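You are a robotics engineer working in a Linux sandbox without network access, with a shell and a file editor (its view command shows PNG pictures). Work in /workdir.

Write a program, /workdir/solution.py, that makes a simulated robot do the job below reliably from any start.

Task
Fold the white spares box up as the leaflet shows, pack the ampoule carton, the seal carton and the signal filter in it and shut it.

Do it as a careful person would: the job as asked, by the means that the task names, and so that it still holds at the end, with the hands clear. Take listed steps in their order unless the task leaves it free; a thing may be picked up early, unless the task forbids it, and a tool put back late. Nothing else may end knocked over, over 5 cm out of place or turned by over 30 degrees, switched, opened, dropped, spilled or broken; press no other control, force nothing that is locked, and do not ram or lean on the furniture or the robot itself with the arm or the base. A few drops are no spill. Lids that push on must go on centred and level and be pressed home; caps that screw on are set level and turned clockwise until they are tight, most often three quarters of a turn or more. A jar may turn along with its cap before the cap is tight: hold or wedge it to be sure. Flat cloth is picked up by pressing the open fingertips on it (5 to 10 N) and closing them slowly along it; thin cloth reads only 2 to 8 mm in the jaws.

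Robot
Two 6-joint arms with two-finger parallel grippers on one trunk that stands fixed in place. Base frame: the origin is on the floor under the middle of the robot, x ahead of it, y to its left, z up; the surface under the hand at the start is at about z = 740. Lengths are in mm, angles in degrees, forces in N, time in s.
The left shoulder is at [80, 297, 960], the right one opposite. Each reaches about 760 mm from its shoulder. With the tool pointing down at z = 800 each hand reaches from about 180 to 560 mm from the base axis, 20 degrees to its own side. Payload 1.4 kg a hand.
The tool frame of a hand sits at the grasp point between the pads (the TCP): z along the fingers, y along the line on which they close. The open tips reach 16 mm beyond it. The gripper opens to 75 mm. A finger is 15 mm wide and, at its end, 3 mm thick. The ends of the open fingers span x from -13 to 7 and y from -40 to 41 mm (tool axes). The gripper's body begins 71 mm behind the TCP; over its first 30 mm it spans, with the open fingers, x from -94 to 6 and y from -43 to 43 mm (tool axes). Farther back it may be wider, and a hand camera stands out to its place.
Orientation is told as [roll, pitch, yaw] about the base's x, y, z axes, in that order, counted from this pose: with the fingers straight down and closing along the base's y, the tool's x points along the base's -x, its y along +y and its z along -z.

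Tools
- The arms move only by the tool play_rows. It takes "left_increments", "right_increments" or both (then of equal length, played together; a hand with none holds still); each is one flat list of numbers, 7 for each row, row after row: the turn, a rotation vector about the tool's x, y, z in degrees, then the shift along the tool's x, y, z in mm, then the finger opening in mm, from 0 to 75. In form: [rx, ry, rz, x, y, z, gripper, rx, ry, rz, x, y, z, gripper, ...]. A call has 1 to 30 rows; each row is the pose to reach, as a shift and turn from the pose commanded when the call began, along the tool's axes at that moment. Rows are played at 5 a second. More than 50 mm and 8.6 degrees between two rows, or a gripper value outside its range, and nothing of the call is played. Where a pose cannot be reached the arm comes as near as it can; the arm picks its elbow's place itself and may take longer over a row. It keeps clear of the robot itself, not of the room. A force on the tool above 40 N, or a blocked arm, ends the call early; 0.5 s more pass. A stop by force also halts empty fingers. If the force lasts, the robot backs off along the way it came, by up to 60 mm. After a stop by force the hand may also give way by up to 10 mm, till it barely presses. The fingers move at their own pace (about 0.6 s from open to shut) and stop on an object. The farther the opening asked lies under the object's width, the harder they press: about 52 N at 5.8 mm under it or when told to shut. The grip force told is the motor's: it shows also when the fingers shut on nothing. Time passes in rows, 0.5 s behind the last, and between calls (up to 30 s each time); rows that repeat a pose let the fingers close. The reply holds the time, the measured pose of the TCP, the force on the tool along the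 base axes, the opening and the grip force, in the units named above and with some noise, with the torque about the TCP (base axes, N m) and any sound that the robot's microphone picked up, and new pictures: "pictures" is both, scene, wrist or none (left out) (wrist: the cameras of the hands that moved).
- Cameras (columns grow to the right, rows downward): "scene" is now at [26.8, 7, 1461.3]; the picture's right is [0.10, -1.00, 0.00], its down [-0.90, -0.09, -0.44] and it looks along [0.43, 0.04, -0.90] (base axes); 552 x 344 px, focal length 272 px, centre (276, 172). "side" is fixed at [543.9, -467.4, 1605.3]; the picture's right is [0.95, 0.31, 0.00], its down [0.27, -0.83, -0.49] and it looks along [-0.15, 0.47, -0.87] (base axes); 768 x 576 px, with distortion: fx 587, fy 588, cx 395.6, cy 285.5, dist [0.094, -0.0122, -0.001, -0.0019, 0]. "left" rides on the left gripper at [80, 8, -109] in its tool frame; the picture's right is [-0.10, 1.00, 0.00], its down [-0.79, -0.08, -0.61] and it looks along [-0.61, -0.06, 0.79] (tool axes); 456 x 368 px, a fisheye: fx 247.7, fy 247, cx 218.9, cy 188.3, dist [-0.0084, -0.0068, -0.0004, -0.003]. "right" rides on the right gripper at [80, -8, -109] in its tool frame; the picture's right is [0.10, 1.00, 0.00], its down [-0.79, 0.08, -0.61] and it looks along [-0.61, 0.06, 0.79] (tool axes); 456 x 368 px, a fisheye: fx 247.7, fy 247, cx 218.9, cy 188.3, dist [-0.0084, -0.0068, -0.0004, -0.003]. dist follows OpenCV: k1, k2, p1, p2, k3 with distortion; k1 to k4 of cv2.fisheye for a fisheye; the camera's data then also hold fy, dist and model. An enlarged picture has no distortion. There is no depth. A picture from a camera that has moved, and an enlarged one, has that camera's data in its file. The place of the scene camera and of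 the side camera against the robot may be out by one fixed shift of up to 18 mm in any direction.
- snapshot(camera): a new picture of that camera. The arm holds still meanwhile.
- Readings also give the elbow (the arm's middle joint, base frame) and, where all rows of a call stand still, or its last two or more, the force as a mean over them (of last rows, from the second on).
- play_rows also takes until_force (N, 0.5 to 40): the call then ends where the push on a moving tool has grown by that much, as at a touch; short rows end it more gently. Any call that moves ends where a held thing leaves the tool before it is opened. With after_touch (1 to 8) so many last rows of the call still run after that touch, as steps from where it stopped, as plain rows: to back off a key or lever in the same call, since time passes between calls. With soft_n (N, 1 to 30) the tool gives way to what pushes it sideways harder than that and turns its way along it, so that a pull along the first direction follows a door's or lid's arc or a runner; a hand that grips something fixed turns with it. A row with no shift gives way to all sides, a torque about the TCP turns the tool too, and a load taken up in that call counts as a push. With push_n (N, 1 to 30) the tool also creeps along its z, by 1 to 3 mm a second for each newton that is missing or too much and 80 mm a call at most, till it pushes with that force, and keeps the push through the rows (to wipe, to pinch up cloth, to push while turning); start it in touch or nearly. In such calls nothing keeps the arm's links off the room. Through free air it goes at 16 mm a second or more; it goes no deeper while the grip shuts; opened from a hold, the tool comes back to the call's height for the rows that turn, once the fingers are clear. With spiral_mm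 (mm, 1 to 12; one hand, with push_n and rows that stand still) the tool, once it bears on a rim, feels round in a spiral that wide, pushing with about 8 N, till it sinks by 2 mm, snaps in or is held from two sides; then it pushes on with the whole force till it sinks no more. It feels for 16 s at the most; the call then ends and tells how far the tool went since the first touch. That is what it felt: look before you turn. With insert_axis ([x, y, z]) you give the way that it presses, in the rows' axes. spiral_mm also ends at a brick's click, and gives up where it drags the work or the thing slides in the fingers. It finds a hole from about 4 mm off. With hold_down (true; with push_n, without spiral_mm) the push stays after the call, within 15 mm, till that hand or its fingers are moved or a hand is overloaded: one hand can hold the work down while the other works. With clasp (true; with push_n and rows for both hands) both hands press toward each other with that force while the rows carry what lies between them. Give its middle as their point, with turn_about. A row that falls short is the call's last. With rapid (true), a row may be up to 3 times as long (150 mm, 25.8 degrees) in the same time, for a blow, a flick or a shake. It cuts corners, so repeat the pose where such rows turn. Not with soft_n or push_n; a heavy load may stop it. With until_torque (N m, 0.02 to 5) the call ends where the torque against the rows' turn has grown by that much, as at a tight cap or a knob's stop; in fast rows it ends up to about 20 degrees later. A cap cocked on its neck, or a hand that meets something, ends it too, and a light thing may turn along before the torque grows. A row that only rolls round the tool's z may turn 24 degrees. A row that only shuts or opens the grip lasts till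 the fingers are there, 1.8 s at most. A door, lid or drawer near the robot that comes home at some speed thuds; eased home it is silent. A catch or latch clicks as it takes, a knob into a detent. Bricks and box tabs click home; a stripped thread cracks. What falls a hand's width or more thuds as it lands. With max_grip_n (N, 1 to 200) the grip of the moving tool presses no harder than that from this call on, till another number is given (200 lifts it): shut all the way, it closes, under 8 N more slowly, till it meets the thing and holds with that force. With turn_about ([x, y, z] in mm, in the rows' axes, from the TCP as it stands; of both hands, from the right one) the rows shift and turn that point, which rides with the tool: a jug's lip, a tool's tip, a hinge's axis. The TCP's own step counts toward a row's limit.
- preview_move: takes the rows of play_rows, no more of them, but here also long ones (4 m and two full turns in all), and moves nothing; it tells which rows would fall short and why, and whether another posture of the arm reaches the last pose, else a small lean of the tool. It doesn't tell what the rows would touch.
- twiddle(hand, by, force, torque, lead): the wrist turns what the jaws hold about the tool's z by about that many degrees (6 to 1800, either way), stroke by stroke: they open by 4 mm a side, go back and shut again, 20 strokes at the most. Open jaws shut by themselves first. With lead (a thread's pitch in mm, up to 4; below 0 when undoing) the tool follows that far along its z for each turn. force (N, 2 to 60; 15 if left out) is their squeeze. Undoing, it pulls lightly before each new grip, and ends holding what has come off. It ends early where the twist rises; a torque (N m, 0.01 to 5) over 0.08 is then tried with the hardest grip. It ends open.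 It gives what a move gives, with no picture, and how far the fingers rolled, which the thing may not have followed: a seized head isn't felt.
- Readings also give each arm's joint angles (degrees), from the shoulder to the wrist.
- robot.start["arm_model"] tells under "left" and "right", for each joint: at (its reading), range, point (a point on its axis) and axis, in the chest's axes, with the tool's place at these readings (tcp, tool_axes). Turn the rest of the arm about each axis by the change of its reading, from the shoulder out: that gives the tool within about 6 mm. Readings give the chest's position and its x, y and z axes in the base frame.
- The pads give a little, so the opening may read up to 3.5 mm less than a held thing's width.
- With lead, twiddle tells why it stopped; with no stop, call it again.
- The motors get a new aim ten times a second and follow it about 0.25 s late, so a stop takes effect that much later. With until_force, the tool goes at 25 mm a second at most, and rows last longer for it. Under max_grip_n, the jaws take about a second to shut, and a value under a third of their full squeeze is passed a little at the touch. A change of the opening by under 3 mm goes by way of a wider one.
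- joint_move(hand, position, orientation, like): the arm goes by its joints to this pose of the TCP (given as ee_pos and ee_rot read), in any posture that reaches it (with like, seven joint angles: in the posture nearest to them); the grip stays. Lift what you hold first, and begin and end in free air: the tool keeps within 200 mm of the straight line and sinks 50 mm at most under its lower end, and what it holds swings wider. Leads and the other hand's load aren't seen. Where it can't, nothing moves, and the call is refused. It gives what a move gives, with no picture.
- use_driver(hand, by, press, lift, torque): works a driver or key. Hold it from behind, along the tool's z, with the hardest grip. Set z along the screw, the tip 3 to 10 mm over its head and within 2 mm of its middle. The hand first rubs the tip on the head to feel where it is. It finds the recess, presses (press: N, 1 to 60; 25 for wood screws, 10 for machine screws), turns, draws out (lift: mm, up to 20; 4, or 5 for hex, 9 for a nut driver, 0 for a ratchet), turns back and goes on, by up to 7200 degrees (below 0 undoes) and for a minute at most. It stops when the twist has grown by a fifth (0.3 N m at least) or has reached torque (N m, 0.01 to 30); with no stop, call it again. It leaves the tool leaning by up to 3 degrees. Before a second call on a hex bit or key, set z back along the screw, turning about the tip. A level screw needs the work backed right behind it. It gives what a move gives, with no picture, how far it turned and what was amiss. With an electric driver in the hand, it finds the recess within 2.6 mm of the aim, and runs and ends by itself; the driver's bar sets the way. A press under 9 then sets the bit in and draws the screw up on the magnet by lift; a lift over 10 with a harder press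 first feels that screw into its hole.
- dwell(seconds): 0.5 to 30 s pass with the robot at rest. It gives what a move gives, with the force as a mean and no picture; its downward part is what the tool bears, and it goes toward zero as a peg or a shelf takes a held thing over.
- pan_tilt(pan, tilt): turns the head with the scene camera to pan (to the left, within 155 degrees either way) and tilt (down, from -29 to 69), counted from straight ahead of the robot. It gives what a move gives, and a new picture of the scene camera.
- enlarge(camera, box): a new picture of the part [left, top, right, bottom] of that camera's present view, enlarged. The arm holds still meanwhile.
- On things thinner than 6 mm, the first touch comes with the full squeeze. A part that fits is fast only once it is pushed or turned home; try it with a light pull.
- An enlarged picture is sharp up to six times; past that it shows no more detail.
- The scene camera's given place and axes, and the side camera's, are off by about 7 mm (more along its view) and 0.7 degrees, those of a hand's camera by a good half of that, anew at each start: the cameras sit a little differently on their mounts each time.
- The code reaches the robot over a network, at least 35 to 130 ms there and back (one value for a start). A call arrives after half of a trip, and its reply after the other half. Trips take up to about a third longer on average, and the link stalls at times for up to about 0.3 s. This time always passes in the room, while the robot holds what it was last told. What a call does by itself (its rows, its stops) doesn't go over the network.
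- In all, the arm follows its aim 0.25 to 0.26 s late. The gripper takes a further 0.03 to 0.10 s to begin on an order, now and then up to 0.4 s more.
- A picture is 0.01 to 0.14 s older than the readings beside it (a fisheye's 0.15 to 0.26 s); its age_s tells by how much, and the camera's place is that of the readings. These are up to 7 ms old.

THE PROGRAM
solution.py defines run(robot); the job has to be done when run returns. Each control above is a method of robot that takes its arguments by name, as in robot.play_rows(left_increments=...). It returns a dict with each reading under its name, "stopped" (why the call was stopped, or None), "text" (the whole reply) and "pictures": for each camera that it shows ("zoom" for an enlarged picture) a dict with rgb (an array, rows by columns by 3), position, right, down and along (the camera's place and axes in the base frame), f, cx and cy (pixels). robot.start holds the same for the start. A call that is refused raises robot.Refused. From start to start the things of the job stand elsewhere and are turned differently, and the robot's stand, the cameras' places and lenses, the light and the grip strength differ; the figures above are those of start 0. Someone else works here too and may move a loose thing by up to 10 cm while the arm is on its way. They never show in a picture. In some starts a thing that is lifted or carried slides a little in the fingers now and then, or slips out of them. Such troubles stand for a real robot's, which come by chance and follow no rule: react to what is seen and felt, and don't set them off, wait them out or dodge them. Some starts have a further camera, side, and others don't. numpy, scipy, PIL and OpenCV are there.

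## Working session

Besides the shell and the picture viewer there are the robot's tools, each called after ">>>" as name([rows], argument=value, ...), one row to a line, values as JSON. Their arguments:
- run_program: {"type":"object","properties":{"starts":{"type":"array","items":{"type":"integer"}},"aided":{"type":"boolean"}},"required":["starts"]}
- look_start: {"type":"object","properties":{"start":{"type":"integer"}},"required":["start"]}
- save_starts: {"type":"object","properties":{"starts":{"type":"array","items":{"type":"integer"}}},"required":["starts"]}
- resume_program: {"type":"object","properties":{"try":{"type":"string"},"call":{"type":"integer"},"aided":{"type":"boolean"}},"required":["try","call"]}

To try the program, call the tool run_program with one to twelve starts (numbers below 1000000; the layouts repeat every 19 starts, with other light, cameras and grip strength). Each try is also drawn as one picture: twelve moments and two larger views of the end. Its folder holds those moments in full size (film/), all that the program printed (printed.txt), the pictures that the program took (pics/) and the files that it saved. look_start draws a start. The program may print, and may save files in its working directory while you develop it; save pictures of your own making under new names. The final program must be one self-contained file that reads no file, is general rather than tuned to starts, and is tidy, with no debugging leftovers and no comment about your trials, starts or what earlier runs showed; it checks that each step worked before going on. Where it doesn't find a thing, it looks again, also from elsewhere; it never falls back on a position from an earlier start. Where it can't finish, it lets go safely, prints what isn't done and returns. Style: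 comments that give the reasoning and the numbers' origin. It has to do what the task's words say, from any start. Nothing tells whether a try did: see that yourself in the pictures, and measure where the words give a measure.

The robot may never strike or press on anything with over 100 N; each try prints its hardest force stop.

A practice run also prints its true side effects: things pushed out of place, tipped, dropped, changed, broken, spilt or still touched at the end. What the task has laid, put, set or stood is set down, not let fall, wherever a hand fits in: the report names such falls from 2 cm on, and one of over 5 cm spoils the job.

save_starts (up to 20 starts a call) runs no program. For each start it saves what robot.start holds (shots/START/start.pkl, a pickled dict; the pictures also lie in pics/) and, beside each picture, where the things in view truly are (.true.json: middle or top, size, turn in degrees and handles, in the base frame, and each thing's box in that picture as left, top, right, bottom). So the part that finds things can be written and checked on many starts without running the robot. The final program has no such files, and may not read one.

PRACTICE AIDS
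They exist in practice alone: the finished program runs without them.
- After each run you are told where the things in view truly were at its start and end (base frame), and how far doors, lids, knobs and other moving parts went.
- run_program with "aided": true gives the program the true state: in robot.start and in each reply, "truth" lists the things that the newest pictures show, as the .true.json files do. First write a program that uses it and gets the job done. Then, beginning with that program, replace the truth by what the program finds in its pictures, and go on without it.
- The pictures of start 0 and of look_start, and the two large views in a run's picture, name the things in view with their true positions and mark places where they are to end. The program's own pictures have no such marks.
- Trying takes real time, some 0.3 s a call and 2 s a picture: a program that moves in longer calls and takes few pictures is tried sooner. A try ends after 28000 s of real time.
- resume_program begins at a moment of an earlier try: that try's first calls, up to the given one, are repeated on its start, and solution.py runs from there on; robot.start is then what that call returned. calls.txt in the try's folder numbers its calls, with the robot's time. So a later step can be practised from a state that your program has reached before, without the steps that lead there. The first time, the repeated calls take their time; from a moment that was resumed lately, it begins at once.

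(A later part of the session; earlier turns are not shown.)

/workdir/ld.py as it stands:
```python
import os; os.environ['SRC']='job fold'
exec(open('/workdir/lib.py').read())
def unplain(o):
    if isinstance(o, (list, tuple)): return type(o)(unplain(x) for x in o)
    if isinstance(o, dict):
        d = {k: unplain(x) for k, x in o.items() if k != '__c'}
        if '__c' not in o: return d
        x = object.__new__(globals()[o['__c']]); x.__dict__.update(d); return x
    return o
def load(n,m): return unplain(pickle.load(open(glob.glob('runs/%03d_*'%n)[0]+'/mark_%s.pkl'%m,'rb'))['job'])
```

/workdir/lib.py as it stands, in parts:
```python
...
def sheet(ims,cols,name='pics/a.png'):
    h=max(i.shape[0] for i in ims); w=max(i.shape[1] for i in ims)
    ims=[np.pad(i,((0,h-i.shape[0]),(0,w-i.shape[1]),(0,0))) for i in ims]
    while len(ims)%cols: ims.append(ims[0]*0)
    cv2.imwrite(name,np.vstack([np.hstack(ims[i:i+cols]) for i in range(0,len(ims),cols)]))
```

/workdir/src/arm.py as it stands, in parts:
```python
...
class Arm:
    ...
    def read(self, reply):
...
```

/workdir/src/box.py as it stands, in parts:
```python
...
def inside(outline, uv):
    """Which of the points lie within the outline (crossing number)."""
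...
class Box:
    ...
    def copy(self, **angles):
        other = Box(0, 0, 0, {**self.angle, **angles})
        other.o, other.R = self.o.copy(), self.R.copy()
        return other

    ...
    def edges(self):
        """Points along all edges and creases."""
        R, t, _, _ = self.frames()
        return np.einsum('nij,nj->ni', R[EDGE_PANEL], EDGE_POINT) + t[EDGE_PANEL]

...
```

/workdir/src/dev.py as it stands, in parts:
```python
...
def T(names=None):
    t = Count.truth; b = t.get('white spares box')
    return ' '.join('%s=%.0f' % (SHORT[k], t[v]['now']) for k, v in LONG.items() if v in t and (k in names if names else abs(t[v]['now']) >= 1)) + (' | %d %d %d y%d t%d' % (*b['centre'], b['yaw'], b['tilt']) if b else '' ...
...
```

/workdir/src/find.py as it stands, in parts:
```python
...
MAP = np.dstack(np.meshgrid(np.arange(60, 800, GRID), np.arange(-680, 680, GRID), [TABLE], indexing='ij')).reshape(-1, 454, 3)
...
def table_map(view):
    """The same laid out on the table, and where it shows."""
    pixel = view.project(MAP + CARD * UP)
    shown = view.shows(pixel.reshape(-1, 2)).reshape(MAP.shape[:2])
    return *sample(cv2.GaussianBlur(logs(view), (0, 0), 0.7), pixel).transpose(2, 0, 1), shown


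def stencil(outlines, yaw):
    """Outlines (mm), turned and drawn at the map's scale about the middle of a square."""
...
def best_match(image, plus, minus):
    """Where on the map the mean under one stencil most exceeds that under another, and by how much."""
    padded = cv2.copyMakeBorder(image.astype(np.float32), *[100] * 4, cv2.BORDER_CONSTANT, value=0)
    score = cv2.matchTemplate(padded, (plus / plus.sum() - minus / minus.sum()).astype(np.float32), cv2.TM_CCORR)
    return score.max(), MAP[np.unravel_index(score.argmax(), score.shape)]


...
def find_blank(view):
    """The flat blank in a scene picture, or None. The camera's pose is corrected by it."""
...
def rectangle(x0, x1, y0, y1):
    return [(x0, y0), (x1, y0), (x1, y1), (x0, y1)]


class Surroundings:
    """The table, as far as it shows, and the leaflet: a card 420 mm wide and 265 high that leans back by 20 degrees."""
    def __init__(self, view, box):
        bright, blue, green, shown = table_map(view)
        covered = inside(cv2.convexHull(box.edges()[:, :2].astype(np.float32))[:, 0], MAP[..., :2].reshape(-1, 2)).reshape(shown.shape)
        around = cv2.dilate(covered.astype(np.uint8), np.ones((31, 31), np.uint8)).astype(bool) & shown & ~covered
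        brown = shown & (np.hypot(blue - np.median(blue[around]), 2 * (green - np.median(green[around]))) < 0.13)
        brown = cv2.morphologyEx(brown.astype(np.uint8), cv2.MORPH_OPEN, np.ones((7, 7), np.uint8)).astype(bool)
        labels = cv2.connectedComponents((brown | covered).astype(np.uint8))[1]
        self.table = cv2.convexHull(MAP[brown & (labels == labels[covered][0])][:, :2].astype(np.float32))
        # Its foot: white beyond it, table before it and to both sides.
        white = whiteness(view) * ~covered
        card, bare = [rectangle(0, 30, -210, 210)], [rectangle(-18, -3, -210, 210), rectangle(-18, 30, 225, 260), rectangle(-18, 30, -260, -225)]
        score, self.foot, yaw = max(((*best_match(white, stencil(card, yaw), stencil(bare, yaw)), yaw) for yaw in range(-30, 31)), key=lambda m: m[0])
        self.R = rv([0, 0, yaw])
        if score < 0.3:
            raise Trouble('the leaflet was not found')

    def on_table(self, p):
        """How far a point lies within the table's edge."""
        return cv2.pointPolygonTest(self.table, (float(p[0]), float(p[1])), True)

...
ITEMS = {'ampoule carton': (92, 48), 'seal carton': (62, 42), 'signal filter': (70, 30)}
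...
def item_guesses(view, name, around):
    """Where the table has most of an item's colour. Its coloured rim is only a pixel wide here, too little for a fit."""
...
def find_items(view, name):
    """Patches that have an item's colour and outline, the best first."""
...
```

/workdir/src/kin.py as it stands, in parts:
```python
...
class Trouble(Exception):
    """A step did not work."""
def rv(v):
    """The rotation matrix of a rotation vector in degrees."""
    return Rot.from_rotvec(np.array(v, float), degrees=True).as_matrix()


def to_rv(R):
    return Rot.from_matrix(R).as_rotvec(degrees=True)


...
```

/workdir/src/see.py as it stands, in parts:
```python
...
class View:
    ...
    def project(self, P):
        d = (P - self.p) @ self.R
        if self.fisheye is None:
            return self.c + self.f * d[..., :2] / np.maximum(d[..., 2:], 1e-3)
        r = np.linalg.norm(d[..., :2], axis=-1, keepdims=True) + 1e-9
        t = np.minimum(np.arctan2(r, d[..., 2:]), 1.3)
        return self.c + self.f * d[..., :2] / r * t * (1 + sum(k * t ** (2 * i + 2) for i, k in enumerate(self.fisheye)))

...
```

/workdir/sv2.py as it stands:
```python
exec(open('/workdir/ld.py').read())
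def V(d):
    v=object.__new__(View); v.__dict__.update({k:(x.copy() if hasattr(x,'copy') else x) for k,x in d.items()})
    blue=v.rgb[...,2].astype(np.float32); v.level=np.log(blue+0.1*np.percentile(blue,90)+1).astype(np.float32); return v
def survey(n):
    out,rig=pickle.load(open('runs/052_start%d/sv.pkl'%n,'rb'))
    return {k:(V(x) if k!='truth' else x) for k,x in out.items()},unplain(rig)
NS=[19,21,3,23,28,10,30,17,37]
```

View /workdir/pics/a.png

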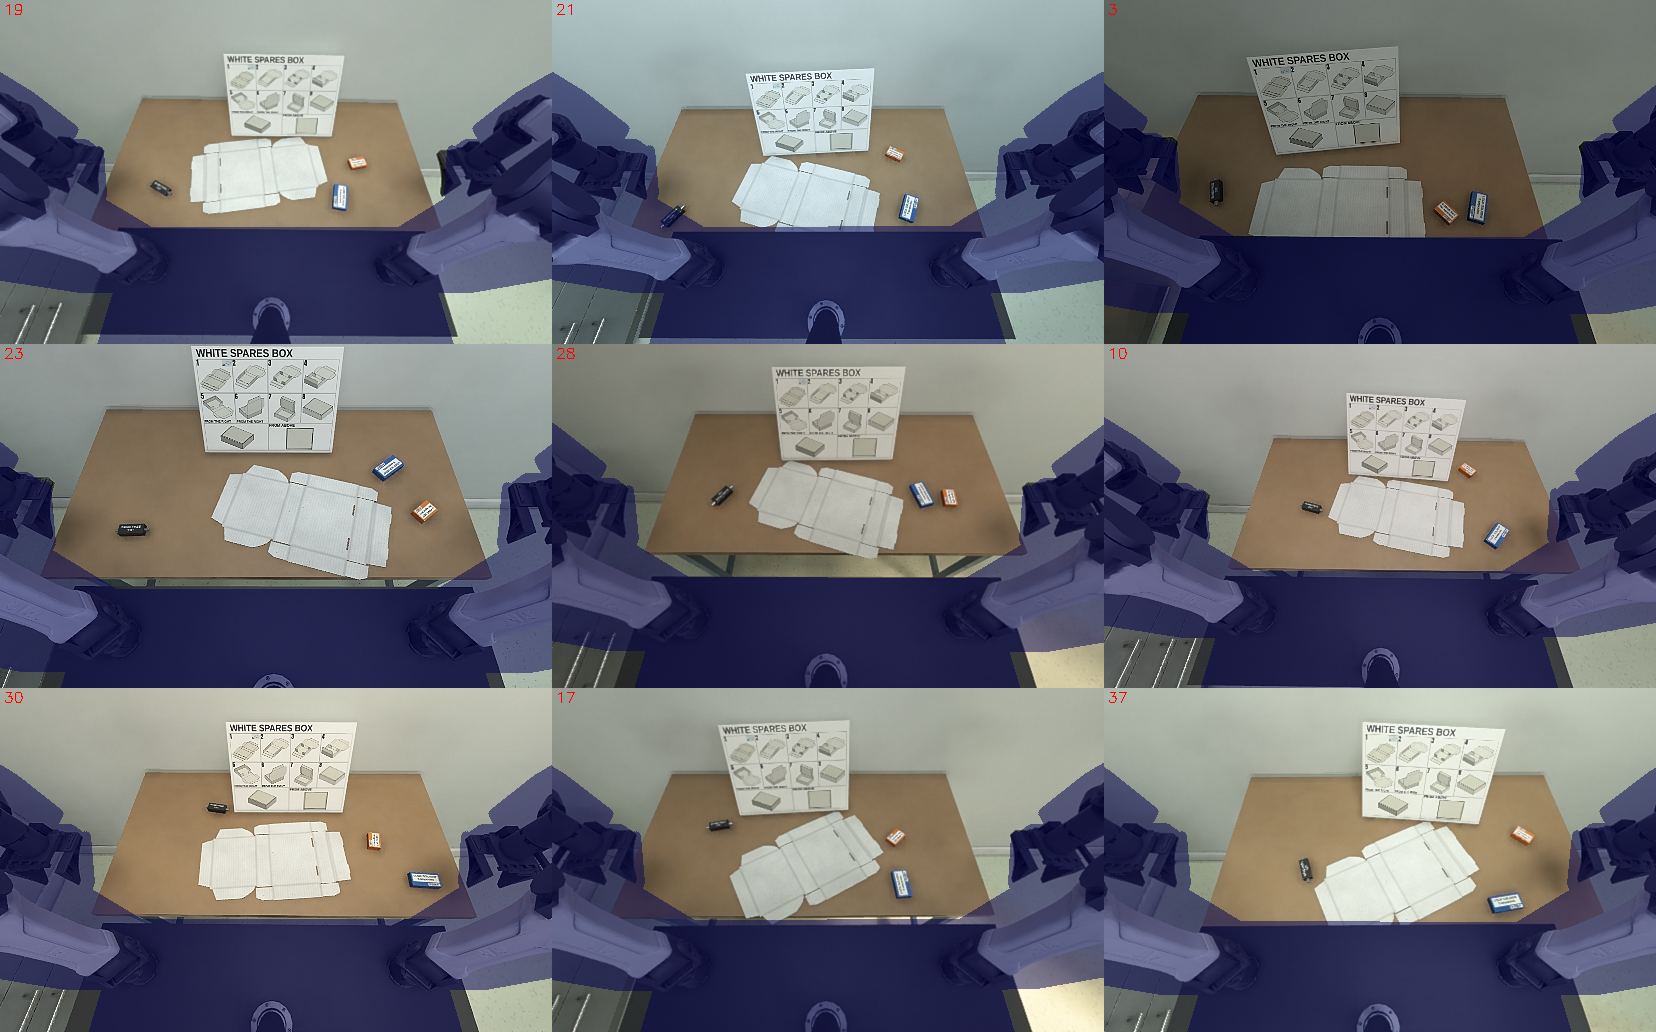

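View /workdir/pics/b.png

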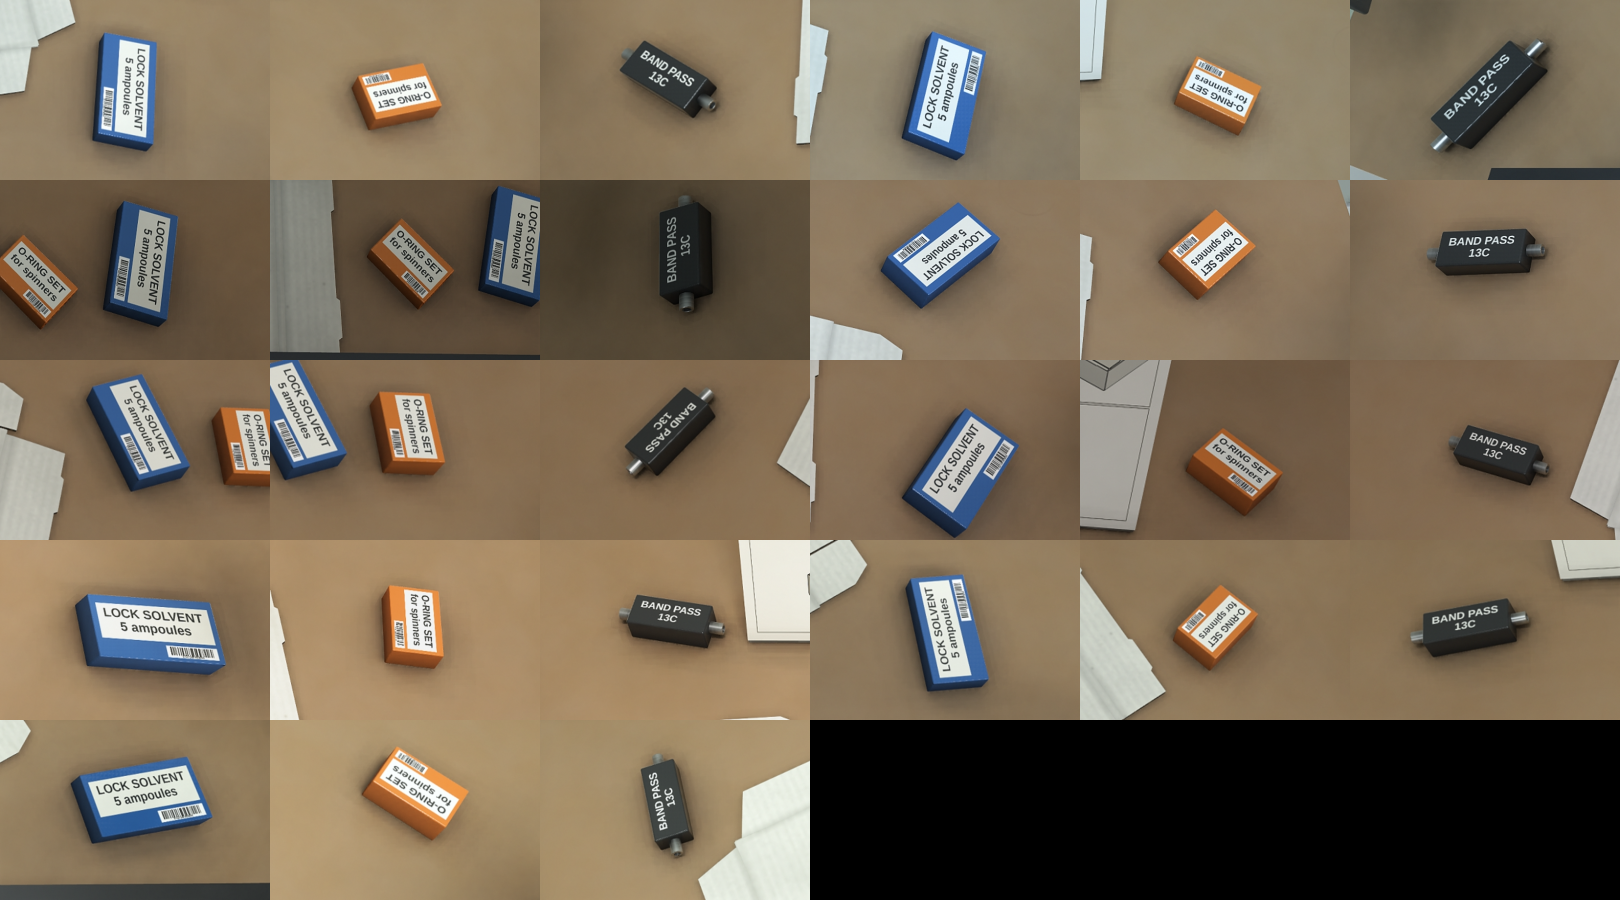

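```bash
cd /workdir; python3 - <<'E'
import re
s=open('src/find.py').read()
a=s.index("        bright, blue, green, shown = table_map(view)\n        covered"); b=s.index("    def on_table")
s=s[:a]+'''        _, blue, green, shown = table_map(view)
        covered = inside(cv2.convexHull(box.edges()[:, :2].astype(np.float32))[:, 0], MAP[..., :2].reshape(-1, 2)).reshape(shown.shape)
        # The wood is redder than the card in any light; wall, floor and leaflet are not.
        brown = shown & (blue < np.median(blue[covered & shown]) - 0.2) & (green < np.median(green[covered & shown]) - 0.09)
        brown = cv2.morphologyEx(brown.astype(np.uint8), cv2.MORPH_OPEN, np.ones((7, 7), np.uint8)).astype(bool)
        labels = cv2.connectedComponents((brown | covered).astype(np.uint8))[1]
        self.table = cv2.convexHull(MAP[brown & (labels == labels[covered][0])][:, :2].astype(np.float32))
        # The leaflet's foot: no wood beyond it, wood before it and to both sides.
        known = shown & ~cv2.dilate(covered.astype(np.uint8), np.ones((3, 3), np.uint8)).astype(bool)
        bare = (0.5 - brown) * known * (MAP[..., 0] > box.o[0])
        card, wood = [rectangle(0, 40, -210, 210)], [rectangle(-24, -3, -210, 210), rectangle(-24, 40, 222, 260), rectangle(-24, 40, -260, -222)]
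        matches = [(*best_match(bare, stencil(card, yaw), stencil(wood, yaw)), yaw) for yaw in range(-30, 31)]
        score, self.foot, yaw = max(matches, key=lambda match: match[0])
        self.R = rv([0, 0, yaw])
        if DEBUG: print(score)  # DEV
        if score < 0.6:
            raise Trouble('the leaflet was not found')

'''+s[b:]
open('src/find.py','w').write(s)
E
cat > t.py <<'E'
exec(open('sv2.py').read()); DEBUG=True
ims=[]
for n in NS:
    o,rig=survey(n); v=o['full']; T=o['truth']; p,R=v.p,v.R; v.doubt=(12,.7); t0=time.time(); box=find_blank(v); t1=time.time()
    dp,dR=v.p-p,v.R@R.T; tb=T['white spares box']
    print(n,box.o[:2]-tb['centre'][:2],round((box.yaw-tb['yaw']+180)%360-180,1),'dp',dp)
    S=Surroundings(v,box); print('  t %.1f %.1f'%(t1-t0,time.time()-t1),S.foot,to_rv(S.R)[2],[(k,x.get('centre'),x.get('yaw')) for k,x in T.items() if 'leaf' in k])
    im=cv2.resize(v.rgb[...,::-1],None,fx=1,fy=1).copy()
    pl=lambda P,c: cv2.polylines(im,[v.project(P).astype(np.int32)],True,c,1)
    pl(np.c_[S.table[:,0],np.full(len(S.table),740)],(0,255,0)); pl(S.foot+np.array([[0,-210,0],[0,210,0],[96,210,265],[96,-210,265]])@S.R.T,(0,0,255))
    for k in ITEMS:
        g=item_guesses(v,k,S); tc=np.array(T[k]['centre'],float)
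        z=o[k]; z.p,z.R=z.p+dp,dR@z.R
        DEBUG=False; f=find_items(z,k); DEBUG=True
        print('   ',k,[int(np.linalg.norm((q-tc)[:2])) for q in g],[((i.p-tc-np.r_[box.o[:2]-tb['centre'][:2],0])[:2],round((i.yaw-T[k]['yaw']+90)%180-90)) for i in f])
    ims.append(im)
sheet(ims,3)
E
python3 t.py
```

```text
19 [9.79 3.05] -1.1 dp [-0.18  1.05 -4.95]
0.7491567
  t 0.6 0.4 [585. -32. 740.] 0.0 []
    ampoule carton [39] [(array([-1.99,  2.2 ]), 0)]
    seal carton [19] [(array([-5.23,  2.75]), -1)]
    signal filter [13, 709, 636] [(array([ 4.12, -1.64]), 0)]
21 [1.74 4.35] -0.1 dp [ 0.5  -0.31 -1.51]
0.8892163
  t 0.6 0.3 [498.  52. 740.] 3.0000000000000004 []
    ampoule carton [26, 808, 749] [(array([1.15, 1.54]), 0)]
    seal carton [17] []
    signal filter [30, 789, 818] []
3 [ 9.05 -3.68] -0.9 dp [ 1.43  0.27 -5.99]
0.97755
  t 0.6 0.3 [501. 145. 740.] 7.000000000000001 []
    ampoule carton [36, 806] [(array([-0.9 ,  2.33]), 0)]
    seal carton [17] [(array([-0.64,  2.22]), 0)]
    signal filter [13, 780, 689] [(array([ 6.7, -1. ]), -1)]
23 [20.63  4.92] -0.5 dp [-0.12  0.23 -8.  ]
0.99898684
  t 0.6 0.3 [657.  25. 740.] 0.0 []
    ampoule carton [31, 804] [(array([0.94, 0.39]), 0)]
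    seal carton [26, 825] [(array([-0.2 ,  2.24]), 0)]
    signal filter [18, 758, 816] [(array([ 0.69, -1.69]), 0)]
28 [11.94  0.74] 0.4 dp [  1.19   0.43 -16.77]
0.8695835
  t 0.6 0.3 [645. -38. 740.] 0.9999999999999998 []
    ampoule carton [38] [(array([-0.  ,  2.01]), 0)]
    seal carton [33] [(array([-0.22,  3.54]), 0)]
    signal filter [9, 670, 760] [(array([ 0.7 , -1.85]), 1)]
10 [  0.23 -10.16] -0.5 dp [-1.73  0.27 -7.22]
0.75457764
  t 0.7 0.3 [609. -77. 740.] -4.999999999999999 []
    ampoule carton [34] [(array([-3.97,  3.37]), -1)]
    seal carton [5] [(array([-3.96, -0.98]), -1)]
    signal filter [18, 684, 663] [(array([ 7.84, -0.88]), -2)]
30 [-0.44  7.85] -0.2 dp [  0.82  -0.28 -21.39]
0.95772195
  t 0.7 0.3 [618. -50. 740.] -0.9999999999999998 []
    ampoule carton [34] [(array([-5. ,  3.5]), -1)]
    seal carton [31, 630] [(array([-3.02,  0.98]), -1)]
    signal filter [5, 733, 578] [(array([ 1.08, -3.13]), 8)]
17 [-6.7   8.46] -0.1 dp [  1.84  -0.29 -19.55]
0.8885459
  t 0.6 0.3 [612. 130. 740.] 3.0000000000000004 []
    ampoule carton [26] [(array([1.18, 2.41]), 1)]
    seal carton [39] [(array([-1.18,  3.78]), 0)]
    signal filter [15, 660, 629] [(array([-2.85, -1.96]), 7)]
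37 [-0.31 10.74] 0.2 dp [  2.52  -2.03 -18.99]
0.8810858
  t 0.6 0.3 [ 561. -140.  740.] -4.999999999999999 []
    ampoule carton [33] [(array([1.29, 1.66]), 0)]
    seal carton [26] [(array([-0.85,  4.71]), 0)]
    signal filter [576, 20, 718] [(array([-0.1 ,  1.27]), -1)]
```

View /workdir/pics/a.png

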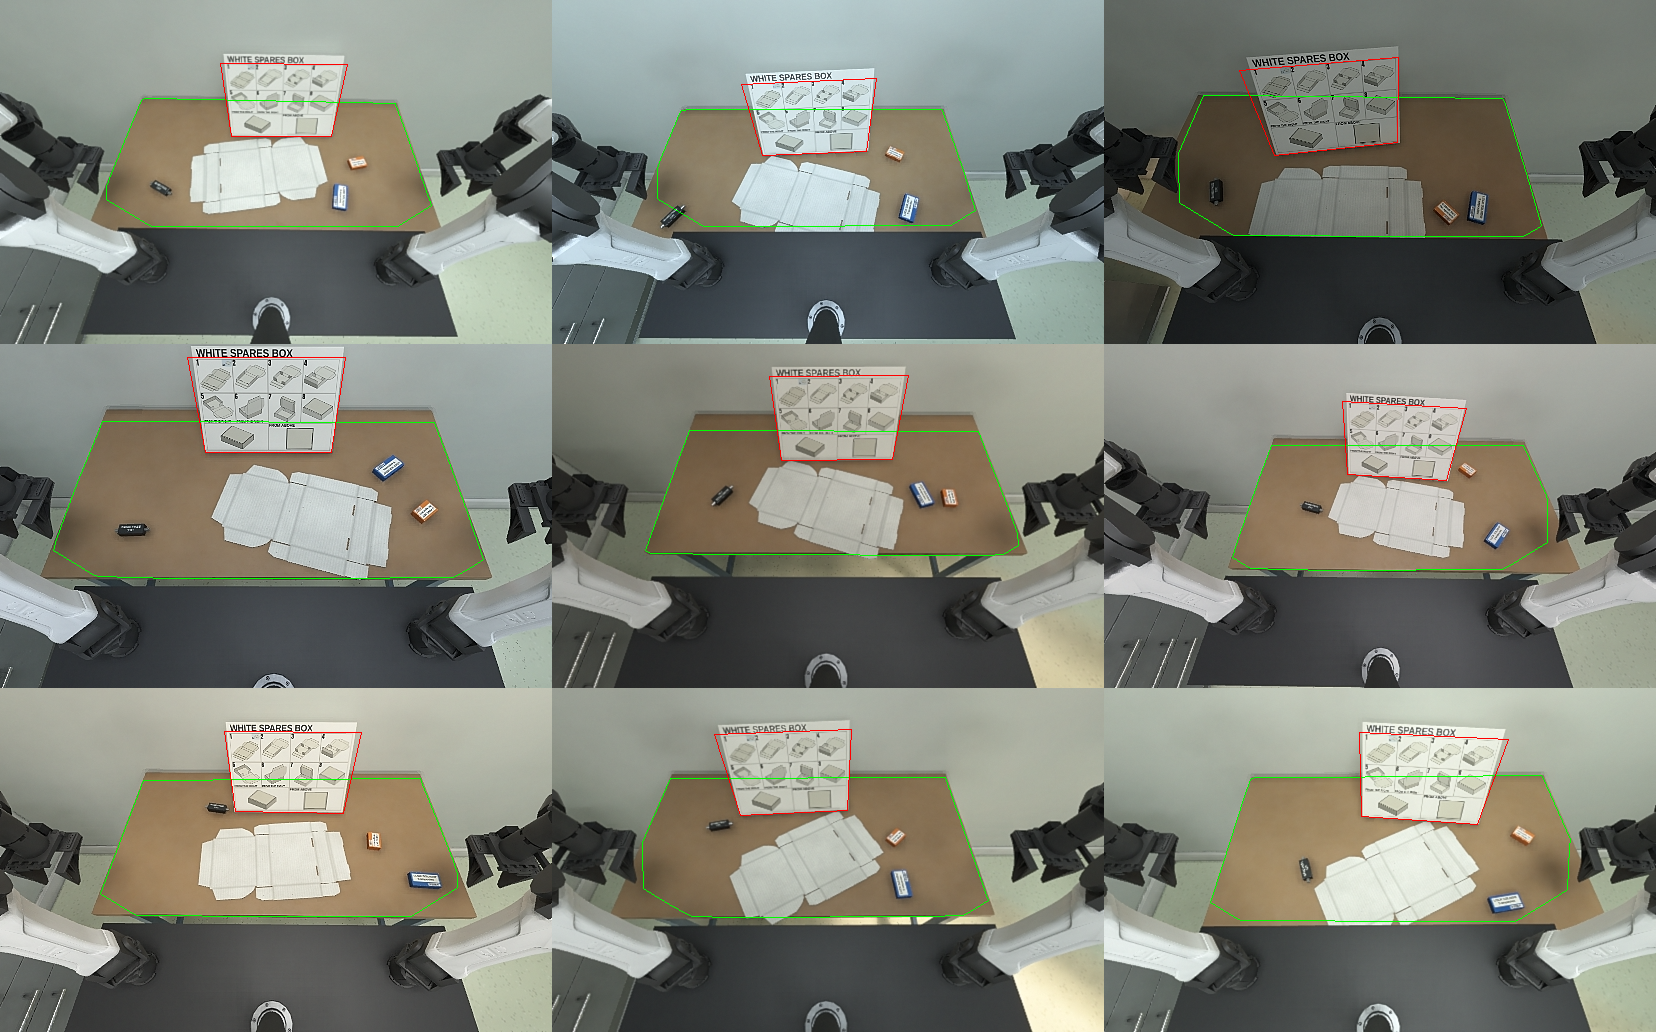

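```bash
cd /workdir; cat runs/04[1-9]*/log.txt runs/050*/log.txt | grep look | awk '{print $2,$3,$4}' | tr '\n' ';' | cut -c1-2200; echo; grep -h -i -B1 -A1 click runs/044*/log.txt | cut -c1-260; tail -22 runs/050*/log.txt | cut -c1-260; grep -h "^    >" runs/0[345]*/log.txt | sed -E 's/[-0-9.]+/N/g' | sort | uniq -c | sort -rn | head -20 | cut -c1-230
```

```text
49/202 268/293 339/422;175/183 89/89 242/333;203/301 89/90 260/325;231/267 89/90 339/411;163/167 89/93 358/430;165/222 82/82 317/362;365/433 82/82 258/301;198/235 82/82 326/370;225/228 81/81 372/413;106/211 125/183 344/390;188/211 234/331 433/487;133/151 203/300 399/448;131/151 196/292 402/446;128/153 186/291 394/443;115/122 194/299 380/441;143/171 114/128 222/228;176/229 229/369 338/360;116/137 209/349 339/361;113/132 213/353 313/359;106/140 213/329 327/351;100/125 204/370 334/356;120/190 202/363 334/356;167/192 260/405 515/551;124/146 229/371 478/505;132/151 232/367 483/507;133/157 211/356 483/506;133/151 202/348 482/505;136/156 201/344 483/505;138/156 195/341 481/504;135/155 204/344 475/502;133/156 200/342 474/498;135/157 204/342 473/497;201/267 181/261 223/240;410/503 136/210 290/324;407/493 148/227 298/329;219/258 175/238 405/432;229/261 182/247 416/445;49/180 38/104 525/609;80/151 43/114 235/302;

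sink 10 r t465 [-21.7 -70.7  20.4] F [-4.2 -7.8 16.6] g 10.2 57.9 s-=89 s+=89 fe-=90 fe+=90 be-=83 be+=74 fw=91 top=78 iw=102 | 345 -50 741 y2 t0
    > play_rows heard: click, click
sink 15 r t466 [-22.4 -70.2  19.5] F [-4.3 -8.2 16.4] g 12.4 58.4 s-=89 s+=89 fe-=90 fe+=90 be-=83 be+=74 fw=91 top=81 iw=100 | 345 -50 741 y2 t0
    R [   0.8 -104.1   55.8] [  0.6 -86.8  94.5] [-1.3 -0.3  1.2] 42.4
push l t935 [-4.2 74.8 28.3] F [0.  2.7 2.6] g 60.3 0.6 fe-=90 be-=95 be+=90 fw=90 top=82 iw=97 bw=89 lid=69 w-=93 w+=89 fl=95 | 360 -63 741 y0 t0
    R [ -0.3 -90.1  46.8] [ -0.6 -72.9  85.6] [ 0.7 -4.9  0.6] 42.4
push l t936 [-2.6 77.8 27.6] F [ 4.3 12.   0.3] g 61.0 4.1 fe-=91 be-=95 be+=91 fw=91 top=82 iw=97 bw=91 lid=67 w-=93 w+=89 fl=104 | 362 -59 741 y1 t0
    R [  0.7 -83.6  46.8] [  1.1 -66.8  85.7] [ -0.6 -17.6   3.4] 42.4
down l t938 [-4.4 80.2 28.8] F [ 1.  14.6  3.4] g 60.9 4.2 fe-=91 be-=95 be+=94 fw=90 top=82 iw=97 bw=91 lid=70 w-=93 w+=89 fl=107 | 362 -56 741 y1 t0
    R [  0.4 -80.7  41.9] [  1.1 -64.3  80.7] [ -3.2 -14.3   9.2] 42.1
down l t939 [-5.5 81.  28.6] F [-1.5 13.1  1.6] g 61.1 4.5 fe-=90 be-=96 be+=95 fw=90 top=82 iw=98 bw=91 lid=74 w-=93 w+=89 fl=114 | 362 -56 741 y1 t0
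    R [  1.3 -81.   30.7] [  1.8 -64.2  69.4] [ -0.2 -12.6   7.1] 42.2
off l t940 [-4.2 81.8 29.2] F [-0.1  2.5  4. ] g 60.2 0.0 fe-=90 be-=95 be+=90 fw=90 top=82 iw=97 bw=89 lid=76 w-=93 w+=89 fl=102 | 362 -56 741 y1 t0
    R [  2.1 -83.3  28.5] [  1.8 -66.7  67.3] [-1.1 -0.9  1. ] 42.2
free r t942 [  -1.9 -106.9  101.1] F [-1.1  0.4 -2.3] g 42.2 0.0 fe-=90 be-=95 be+=89 fw=89 top=82 iw=97 bw=88 lid=78 w-=93 w+=89 fl=93 | 362 -57 741 y1 t0
press r t946 [  2.  -58.8  73.8] F [ 3.  -1.7  3.2] g 0.0 40.1 fe-=90 be-=89 be+=89 fw=89 top=82 iw=97 bw=87 lid=85 w-=93 w+=89 fl=91 | 362 -58 741 y1 t0
press r t947 [  0.6 -62.8  56.9] F [ 0.5 -0.2  2.5] g 0.0 39.6 fe-=90 be-=89 be+=89 fw=90 top=82 iw=97 bw=87 lid=91 w-=92 w+=89 fl=88 | 361 -58 741 y1 t0
press r t948 [  0.1 -64.8  45.9] F [1.2 0.4 3.8] g 0.0 40.3 fe-=90 be-=92 be+=92 fw=90 top=82 iw=97 bw=89 lid=93 w-=92 w+=89 fl=87 | 360 -59 741 y0 t0
press r t949 [ -0.7 -64.5  46.2] F [-0.7  1.2 11.6] g 0.0 40.0 fe-=90 be-=92 be+=92 fw=90 top=82 iw=97 bw=89 lid=93 w-=92 w+=89 fl=87 | 360 -59 741 y0 t0
Loff l t951 [ -4.8  72.2 142.5] F [ 0.1  0.4 -1.6] g 60.3 0.1 s-=90 s+=90 fe-=90 fw=90 top=82 iw=97 bw=89 lid=94 w-=92 w+=89 fl=86 | 360 -59 741 y0 t0
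Roff r t954 [ -2.3 -58.7  89.5] F [-0.9 -0.7 -2.4] g 0.0 40.2 s-=90 s+=90 fe-=90 fw=90 top=82 iw=97 bw=88 lid=94 w-=92 w+=89 fl=85 | 360 -59 741 y0 t0
wait r t966 [ -0.7 -58.  171.1] F [0.4 0.5 0.7] g 0.0 40.4 fe-=90 be-=90 be+=90 fw=90 top=82 iw=97 bw=88 lid=94 w-=92 w+=89 fl=85 | 360 -59 741 y0 t0
wait r t976 [ -0.9 -58.2 171.1] F [-0.9  0.1 -0.5] g 0.0 40.3 fe-=90 be-=90 be+=90 fw=90 top=82 iw=97 bw=88 lid=94 w-=92 w+=89 fl=85 | 360 -59 741 y0 t0
wait r t987 [ -0.4 -58.3 171.3] F [ 0.7 -0.  -0.5] g 0.0 40.4 fe-=90 be-=90 be+=90 fw=90 top=82 iw=97 bw=88 lid=94 w-=92 w+=89 fl=85 | 360 -59 741 y0 t0
MARK end 627 988.0
    210     > taken
     11     > play_rows stopped in row N (right hand): the force on the tool passed its limit at N N (the readings are from after the stop); the commanded pose is now the measured one
      3     > play_rows stopped in row N (right hand): the held thing left the tool; the commanded pose is now the measured one
      3     > play_rows right hand out of reach, approached as far as the arm can: row N (row N: joint N at its end (N is at the shoulder); short by N mm and N degrees)
      2     > play_rows the right forearm leant on something, up to N N
      2     > play_rows stopped in row N (right hand): the arm was blocked (hand on something outside); the commanded pose is now the measured one
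      2     > play_rows right hand out of reach, approached as far as the arm can: row N (row N: the arm would meet the other arm; short by N mm and N degrees)
      2     > play_rows left hand out of reach, approached as far as the arm can: row N (row N: the arm would meet the other arm; short by N mm and N degrees)
      1     > play_rows stopped in row N (left hand): the arm was blocked (arm near the robot's body); the commanded pose is now the measured one
      1     > play_rows left hand out of reach, approached as far as the arm can: row N (row N: the arm would meet the robot's body; short by N mm and N degrees)
      1     > play_rows heard: click, click
```

```bash
cd /workdir; cat runs/049*/log.txt | cut -c1-200 | sed -E 's/(s-|s\+|fe-|fe\+|be-|be\+|fw|top|iw)=(8[0-9]|9[0-9]) //g' | head -40; python3 -c "
exec(open('sv2.py').read())
o,rig=survey(3); a=rig.arms[0]; print(a.limits, a.points, abs(a.links))"
```

```text
grip l t875 [ -0.8 290.5  16.6] F [-0.1  0.2  2.5] g 2.0 57.8 w+=89 fl=55 | 363 -65 741 y0 t0
[99, 111, 38]
swing l t878 [ -2.5 201.3 180.2] F [ 0.5 -2.4 -6.5] g 2.0 57.7 bw=46 lid=9 w+=89 fl=37 | 363 -63 741 y1 t0
off l t882 [ -1.6 284.4 144.2] F [ 1.6 -0.4 -2.5] g 40.1 0.1 bw=15 w-=93 fl=49 | 364 -63 741 y0 t0
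[97, 97, 83, 86, 90, 93, 96]
up l t886 [ -3.2 263.3  17.6] F [ 0.8  0.5 -1. ] g 0.1 43.5 bw=15 w-=93 fl=49 | 364 -63 741 y0 t0
up l t887 [ -0.6 232.2  60.9] F [ 1.8  1.7 -1.1] g 0.1 44.3 bw=26 lid=3 w+=89 fl=49 | 364 -63 741 y0 t0
up l t889 [ -1.7 187.8  95.1] F [ 3.7  2.4 -2.4] g 0.1 44.1 bw=38 lid=7 w-=93 w+=89 fl=49 | 364 -63 741 y0 t0
up l t890 [ -1.5 138.4  90.4] F [ 3.2  1.7 -0.5] g 0.1 44.2 bw=54 lid=8 w-=93 w+=89 fl=49 | 364 -63 741 y0 t0
up l t892 [ -1.4 100.5  79.9] F [1.2 2.2 2.2] g 0.1 43.9 bw=75 lid=7 w-=93 w+=89 | 364 -63 741 y0 t0
up l t893 [-3.6 78.3 68.7] F [-1.5  5.8  4.3] g 0.1 43.8 bw=91 lid=10 w-=93 w+=89 | 364 -63 741 y0 t0
up l t894 [-4.1 71.8 67.1] F [-1.8 11.   5.4] g 0.1 44.3 be-=100 be+=100 bw=91 lid=25 w-=93 w+=89 | 364 -63 741 y0 t0
off l t908 [ -2.4 199.4  41.2] F [-2.2 -0.4  1.5] g 0.1 44.0 bw=45 lid=9 fl=49 | 364 -64 741 y0 t0
  look1 49/180 38/104 525/609 [371.3 -68.2   0.4] y0.6 bw=45 lid=7 fl=55 w-=91 w+=90   TRUE bw=44 lid=
MARK s_shut 582 914.6
near l t918 [ -2.4 201.2  28.7] F [ 1.2  0.3 -0.1] g 60.4 0.0 bw=44 lid=9 w-=93 w+=89 fl=49 | 363 -63 741 y0 t0
    R [  1.4 -86.4  32.5] [  1.4 -86.3  32.6] [ 3.  -2.6 -2.3] 0.1
push l t920 [ -2.6 127.1  34.9] F [-0.5  2.2  1. ] g 60.4 0.0 bw=76 lid=12 w-=93 w+=89 | 363 -61 741 y0 t0
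    R [ -1.  -80.4  36.3] [ -1.  -80.4  36.4] [ 0.6 -0.6 -0.1] 0.1
push l t921 [-3.4 93.9 41.4] F [-0.9  3.3  0.5] g 60.3 0.2 bw=91 lid=24 w-=93 w+=89 | 363 -57 747 y0 t3
    R [ -2.5 -77.7  37.2] [ -2.5 -77.6  37.3] [ 0.4 -3.  -0.7] 0.1
push l t922 [-2.9 84.5 34.1] F [ 0.5 12.6 -0.1] g 60.6 1.3 bw=91 lid=38 w-=93 w+=89 | 363 -58 745 y0 t3
    R [ -2.5 -77.7  35.8] [ -2.5 -77.7  35.8] [ 0.1 -9.6 -1.1] 0.1
turn l t924 [-6.3 84.6 26.5] F [-2.8 11.2  0.8] g 60.6 1.8 be-=102 be+=102 bw=91 lid=54 w-=93 w+=89 fl=49 | 362 -59 741 y1 t0
    R [ -2.4 -77.7  35.8] [ -2.4 -77.7  35.9] [ 0.7 -9.7 -1.3] 0.1
turn l t925 [-5.2 84.5 27.1] F [-1.  12.   2.4] g 60.4 2.5 be-=104 be+=104 bw=91 lid=62 w-=93 w+=89 fl=49 | 362 -59 741 y1 t0
    R [ -2.3 -77.9  35.4] [ -2.3 -77.9  35.5] [  0.8 -10.4  -2.7] 0.1
turn l t926 [-6.5 85.6 26.1] F [-2.5 12.4  0.5] g 61.1 4.2 be-=105 be+=104 bw=91 lid=69 w-=93 w+=89 fl=49 | 362 -59 742 y1 t0
    R [ -2.3 -77.9  35.6] [ -2.3 -77.8  35.7] [  0.8 -10.5  -1.4] 0.1
free l t928 [-3.  84.3 26.8] F [1.5 0.7 3.1] g 60.7 1.9 bw=91 lid=70 w-=93 w+=89 fl=49 | 362 -60 741 y1 t0
    R [ -2.3 -79.8  36.4] [ -2.3 -79.7  36.5] [-2.5  1.4  0.6] 0.1
  look2 80/151 43/114 235/302 [371.2 -60.6   0.6] y0.5 bw=92 lid=69 fl=52 w-=92 w+=90   TRUE bw=91 lid
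MARK end 598 930.3
[[-148.  173.]
 [ -88.  118.]
 [   2.  175.]
 [ -88.   88.]
 [   2.  178.]
 [-118.  118.]] [[  60.1  300.1  919.1]
 [  78.   291.2  960. ]
 [ 113.7  273.5 1221. ]
 [ 336.1  163.3 1266.2]
 [ 371.4  145.8 1192.1]
 [ 335.9  163.1 1156.9]] [264.02 252.29  74.09]
```

```bash
cd /workdir; grep -B2 -A1 "leant" runs/0[345]*/log.txt | cut -c1-260; grep -n "look" runs/047*/log.txt | cut -c1-230 | sed -E 's/(s-|s\+|fe-|fe\+|be-|be\+|fw|top|iw)=[0-9]+\?? //g' | head -30
```

```text
runs/044_start16/log.txt-sink 15 r t466 [-22.4 -70.2  19.5] F [-4.3 -8.2 16.4] g 12.4 58.4 s-=89 s+=89 fe-=90 fe+=90 be-=83 be+=74 fw=91 top=81 iw=100 | 345 -50 741 y2 t0
runs/044_start16/log.txt-sink 20 r t467 [-23.2 -71.2  18.4] F [ -5.2 -10.   15.8] g 14.8 58.3 s-=89 s+=89 fe-=90 fe+=90 be-=83 be+=74 fw=91 top=82 iw=98 | 345 -50 741 y2 t0
runs/044_start16/log.txt:    > play_rows the right forearm leant on something, up to 6 N
runs/044_start16/log.txt-open r t469 [-21.2 -67.4   6.1] F [1.4 1.  0.3] g 22.0 0.1 s-=89 s+=89 fe-=90 fe+=90 be-=83 be+=74 fw=90 top=82 iw=98 | 345 -50 741 y2 t0
--
runs/047_start16/log.txt-swing 92 l t808 [ 43.6  32.1 150.9] F [-1.3  7.6  0.5] g 2.3 58.3 s-=90 s+=89 fe+=90 be-=152 be+=152 fw=90 top=82 iw=98 bw=15 lid=114 fl=-25 | 458 -31 741 y6 t0
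runs/047_start16/log.txt-    > play_rows left hand out of reach, approached as far as the arm can: row 1 (row 1: the arm would meet the other arm; short by 28.0 mm and 2.0 degrees)
runs/047_start16/log.txt:    > play_rows the right forearm leant on something, up to 6 N
1:  look1 188/211 234/331 433/487 [352.8 -54.1  -0.7] y1.5   TRUE | 345 -50 741 y2 t0
5:  look2 133/151 203/300 399/448 [353.6 -53.8  -0.4] y1.5 w+=5?   TRUE w+=8 | 346 -50 742 y1 t0
9:  look3 131/151 196/292 402/446 [352.7 -54.2  -0.3] y1.6 w+=16   TRUE w+=20 | 346 -50 742 y2 t0
19:  look4 128/153 186/291 394/443 [334.3 -49.7  -0.6] y-1.4 w+=45   TRUE w+=44 | 326 -45 742 y-1 t0
22:  look5 115/122 194/299 380/441 [330.  -49.5  -0.2] y-1.2 w+=89   TRUE w+=89 | 323 -45 742 y-1 t0
24:  look6 143/171 114/128 222/228 [414.8 -61.1  -0.3] y-0.2 w+=90   TRUE w+=89 | 407 -57 742 y0 t0
25:  look7 176/229 229/369 338/360 [414.  -63.4   0. ] y-0.4 w+=89   TRUE w+=89 | 407 -57 742 y0 t0
30:  look8 116/137 209/349 339/361 [413.  -64.4   0.1] y-0.3 w-=12? w+=89   TRUE w-=14 w+=89 | 405 -57 742 y0 t0
34:  look9 113/132 213/353 313/359 [411.6 -63.7   0.2] y-0.3 w-=14? w+=89   TRUE w-=17 w+=89 | 405 -58 742 y0 t0
43:  look10 106/140 213/329 327/351 [427.8 -59.    0.3] y2.5 w-=41 w+=89   TRUE w-=40 w+=89 | 421 -53 742 y3 t0
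46:  look11 100/125 204/370 334/356 [427.8 -60.1   0.6] y2.7 w-=86 w+=89   TRUE w-=86 w+=89 | 420 -54 742 y3 t0
49:  look12 120/190 202/363 334/356 [427.  -60.5   0.6] y2.7 w-=101 w+=89   TRUE w-=93 w+=89 | 420 -54 742 y3 t0
51:  look13 167/192 260/405 515/551 [426.6 -58.7  -0.1] y2.7 w-=93 w+=89   TRUE w-=93 w+=89 | 420 -54 742 y3 t0
55:  look14 124/146 229/371 478/505 [428.  -54.    0.3] y2.8 w-=91 w+=90   TRUE w-=93 w+=89 fl=4 | 419 -51 741 y3 t0
59:  look15 132/151 232/367 483/507 [427.6 -50.8   0.2] y2.8 fl=1? w-=91 w+=90   TRUE w-=93 w+=89 fl=6 | 419 -48 741 y3 t0
63:  look16 133/157 211/356 483/506 [427.4 -46.5   0.2] y3.0 fl=2? w-=91 w+=91   TRUE w-=93 w+=89 fl=8 | 419 -43 742 y3 t0
67:  look17 133/151 202/348 482/505 [428.5 -43.2   0.4] y3.1 fl=4? w-=90 w+=91   TRUE w-=93 w+=89 fl=7 | 419 -39 741 y3 t0
71:  look18 136/156 201/344 483/505 [428.6 -39.6   0.2] y3.1 fl=6? w-=90 w+=91   TRUE w-=93 w+=89 fl=10 | 419 -36 742 y3 t0
76:  look19 138/156 195/341 481/504 [427.  -39.7   0.1] y3.3 fl=24 w-=91 w+=91   TRUE w-=93 w+=89 fl=24 | 419 -36 742 y3 t0
85:  look20 135/155 204/344 475/502 [425.4 -41.8   0.3] y2.8 fl=43 w-=90 w+=91   TRUE w-=93 w+=89 fl=43 | 416 -38 742 y3 t0
88:  look21 133/156 200/342 474/498 [425.4 -41.6   0.2] y2.9 fl=54 w-=90 w+=91   TRUE w-=93 w+=89 fl=54 | 417 -38 741 y3 t0
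91:  look22 135/157 204/342 473/497 [426.6 -41.6   0.3] y2.9 fl=59 w-=90 w+=91   TRUE w-=93 w+=89 fl=59 | 417 -38 742 y3 t0
```

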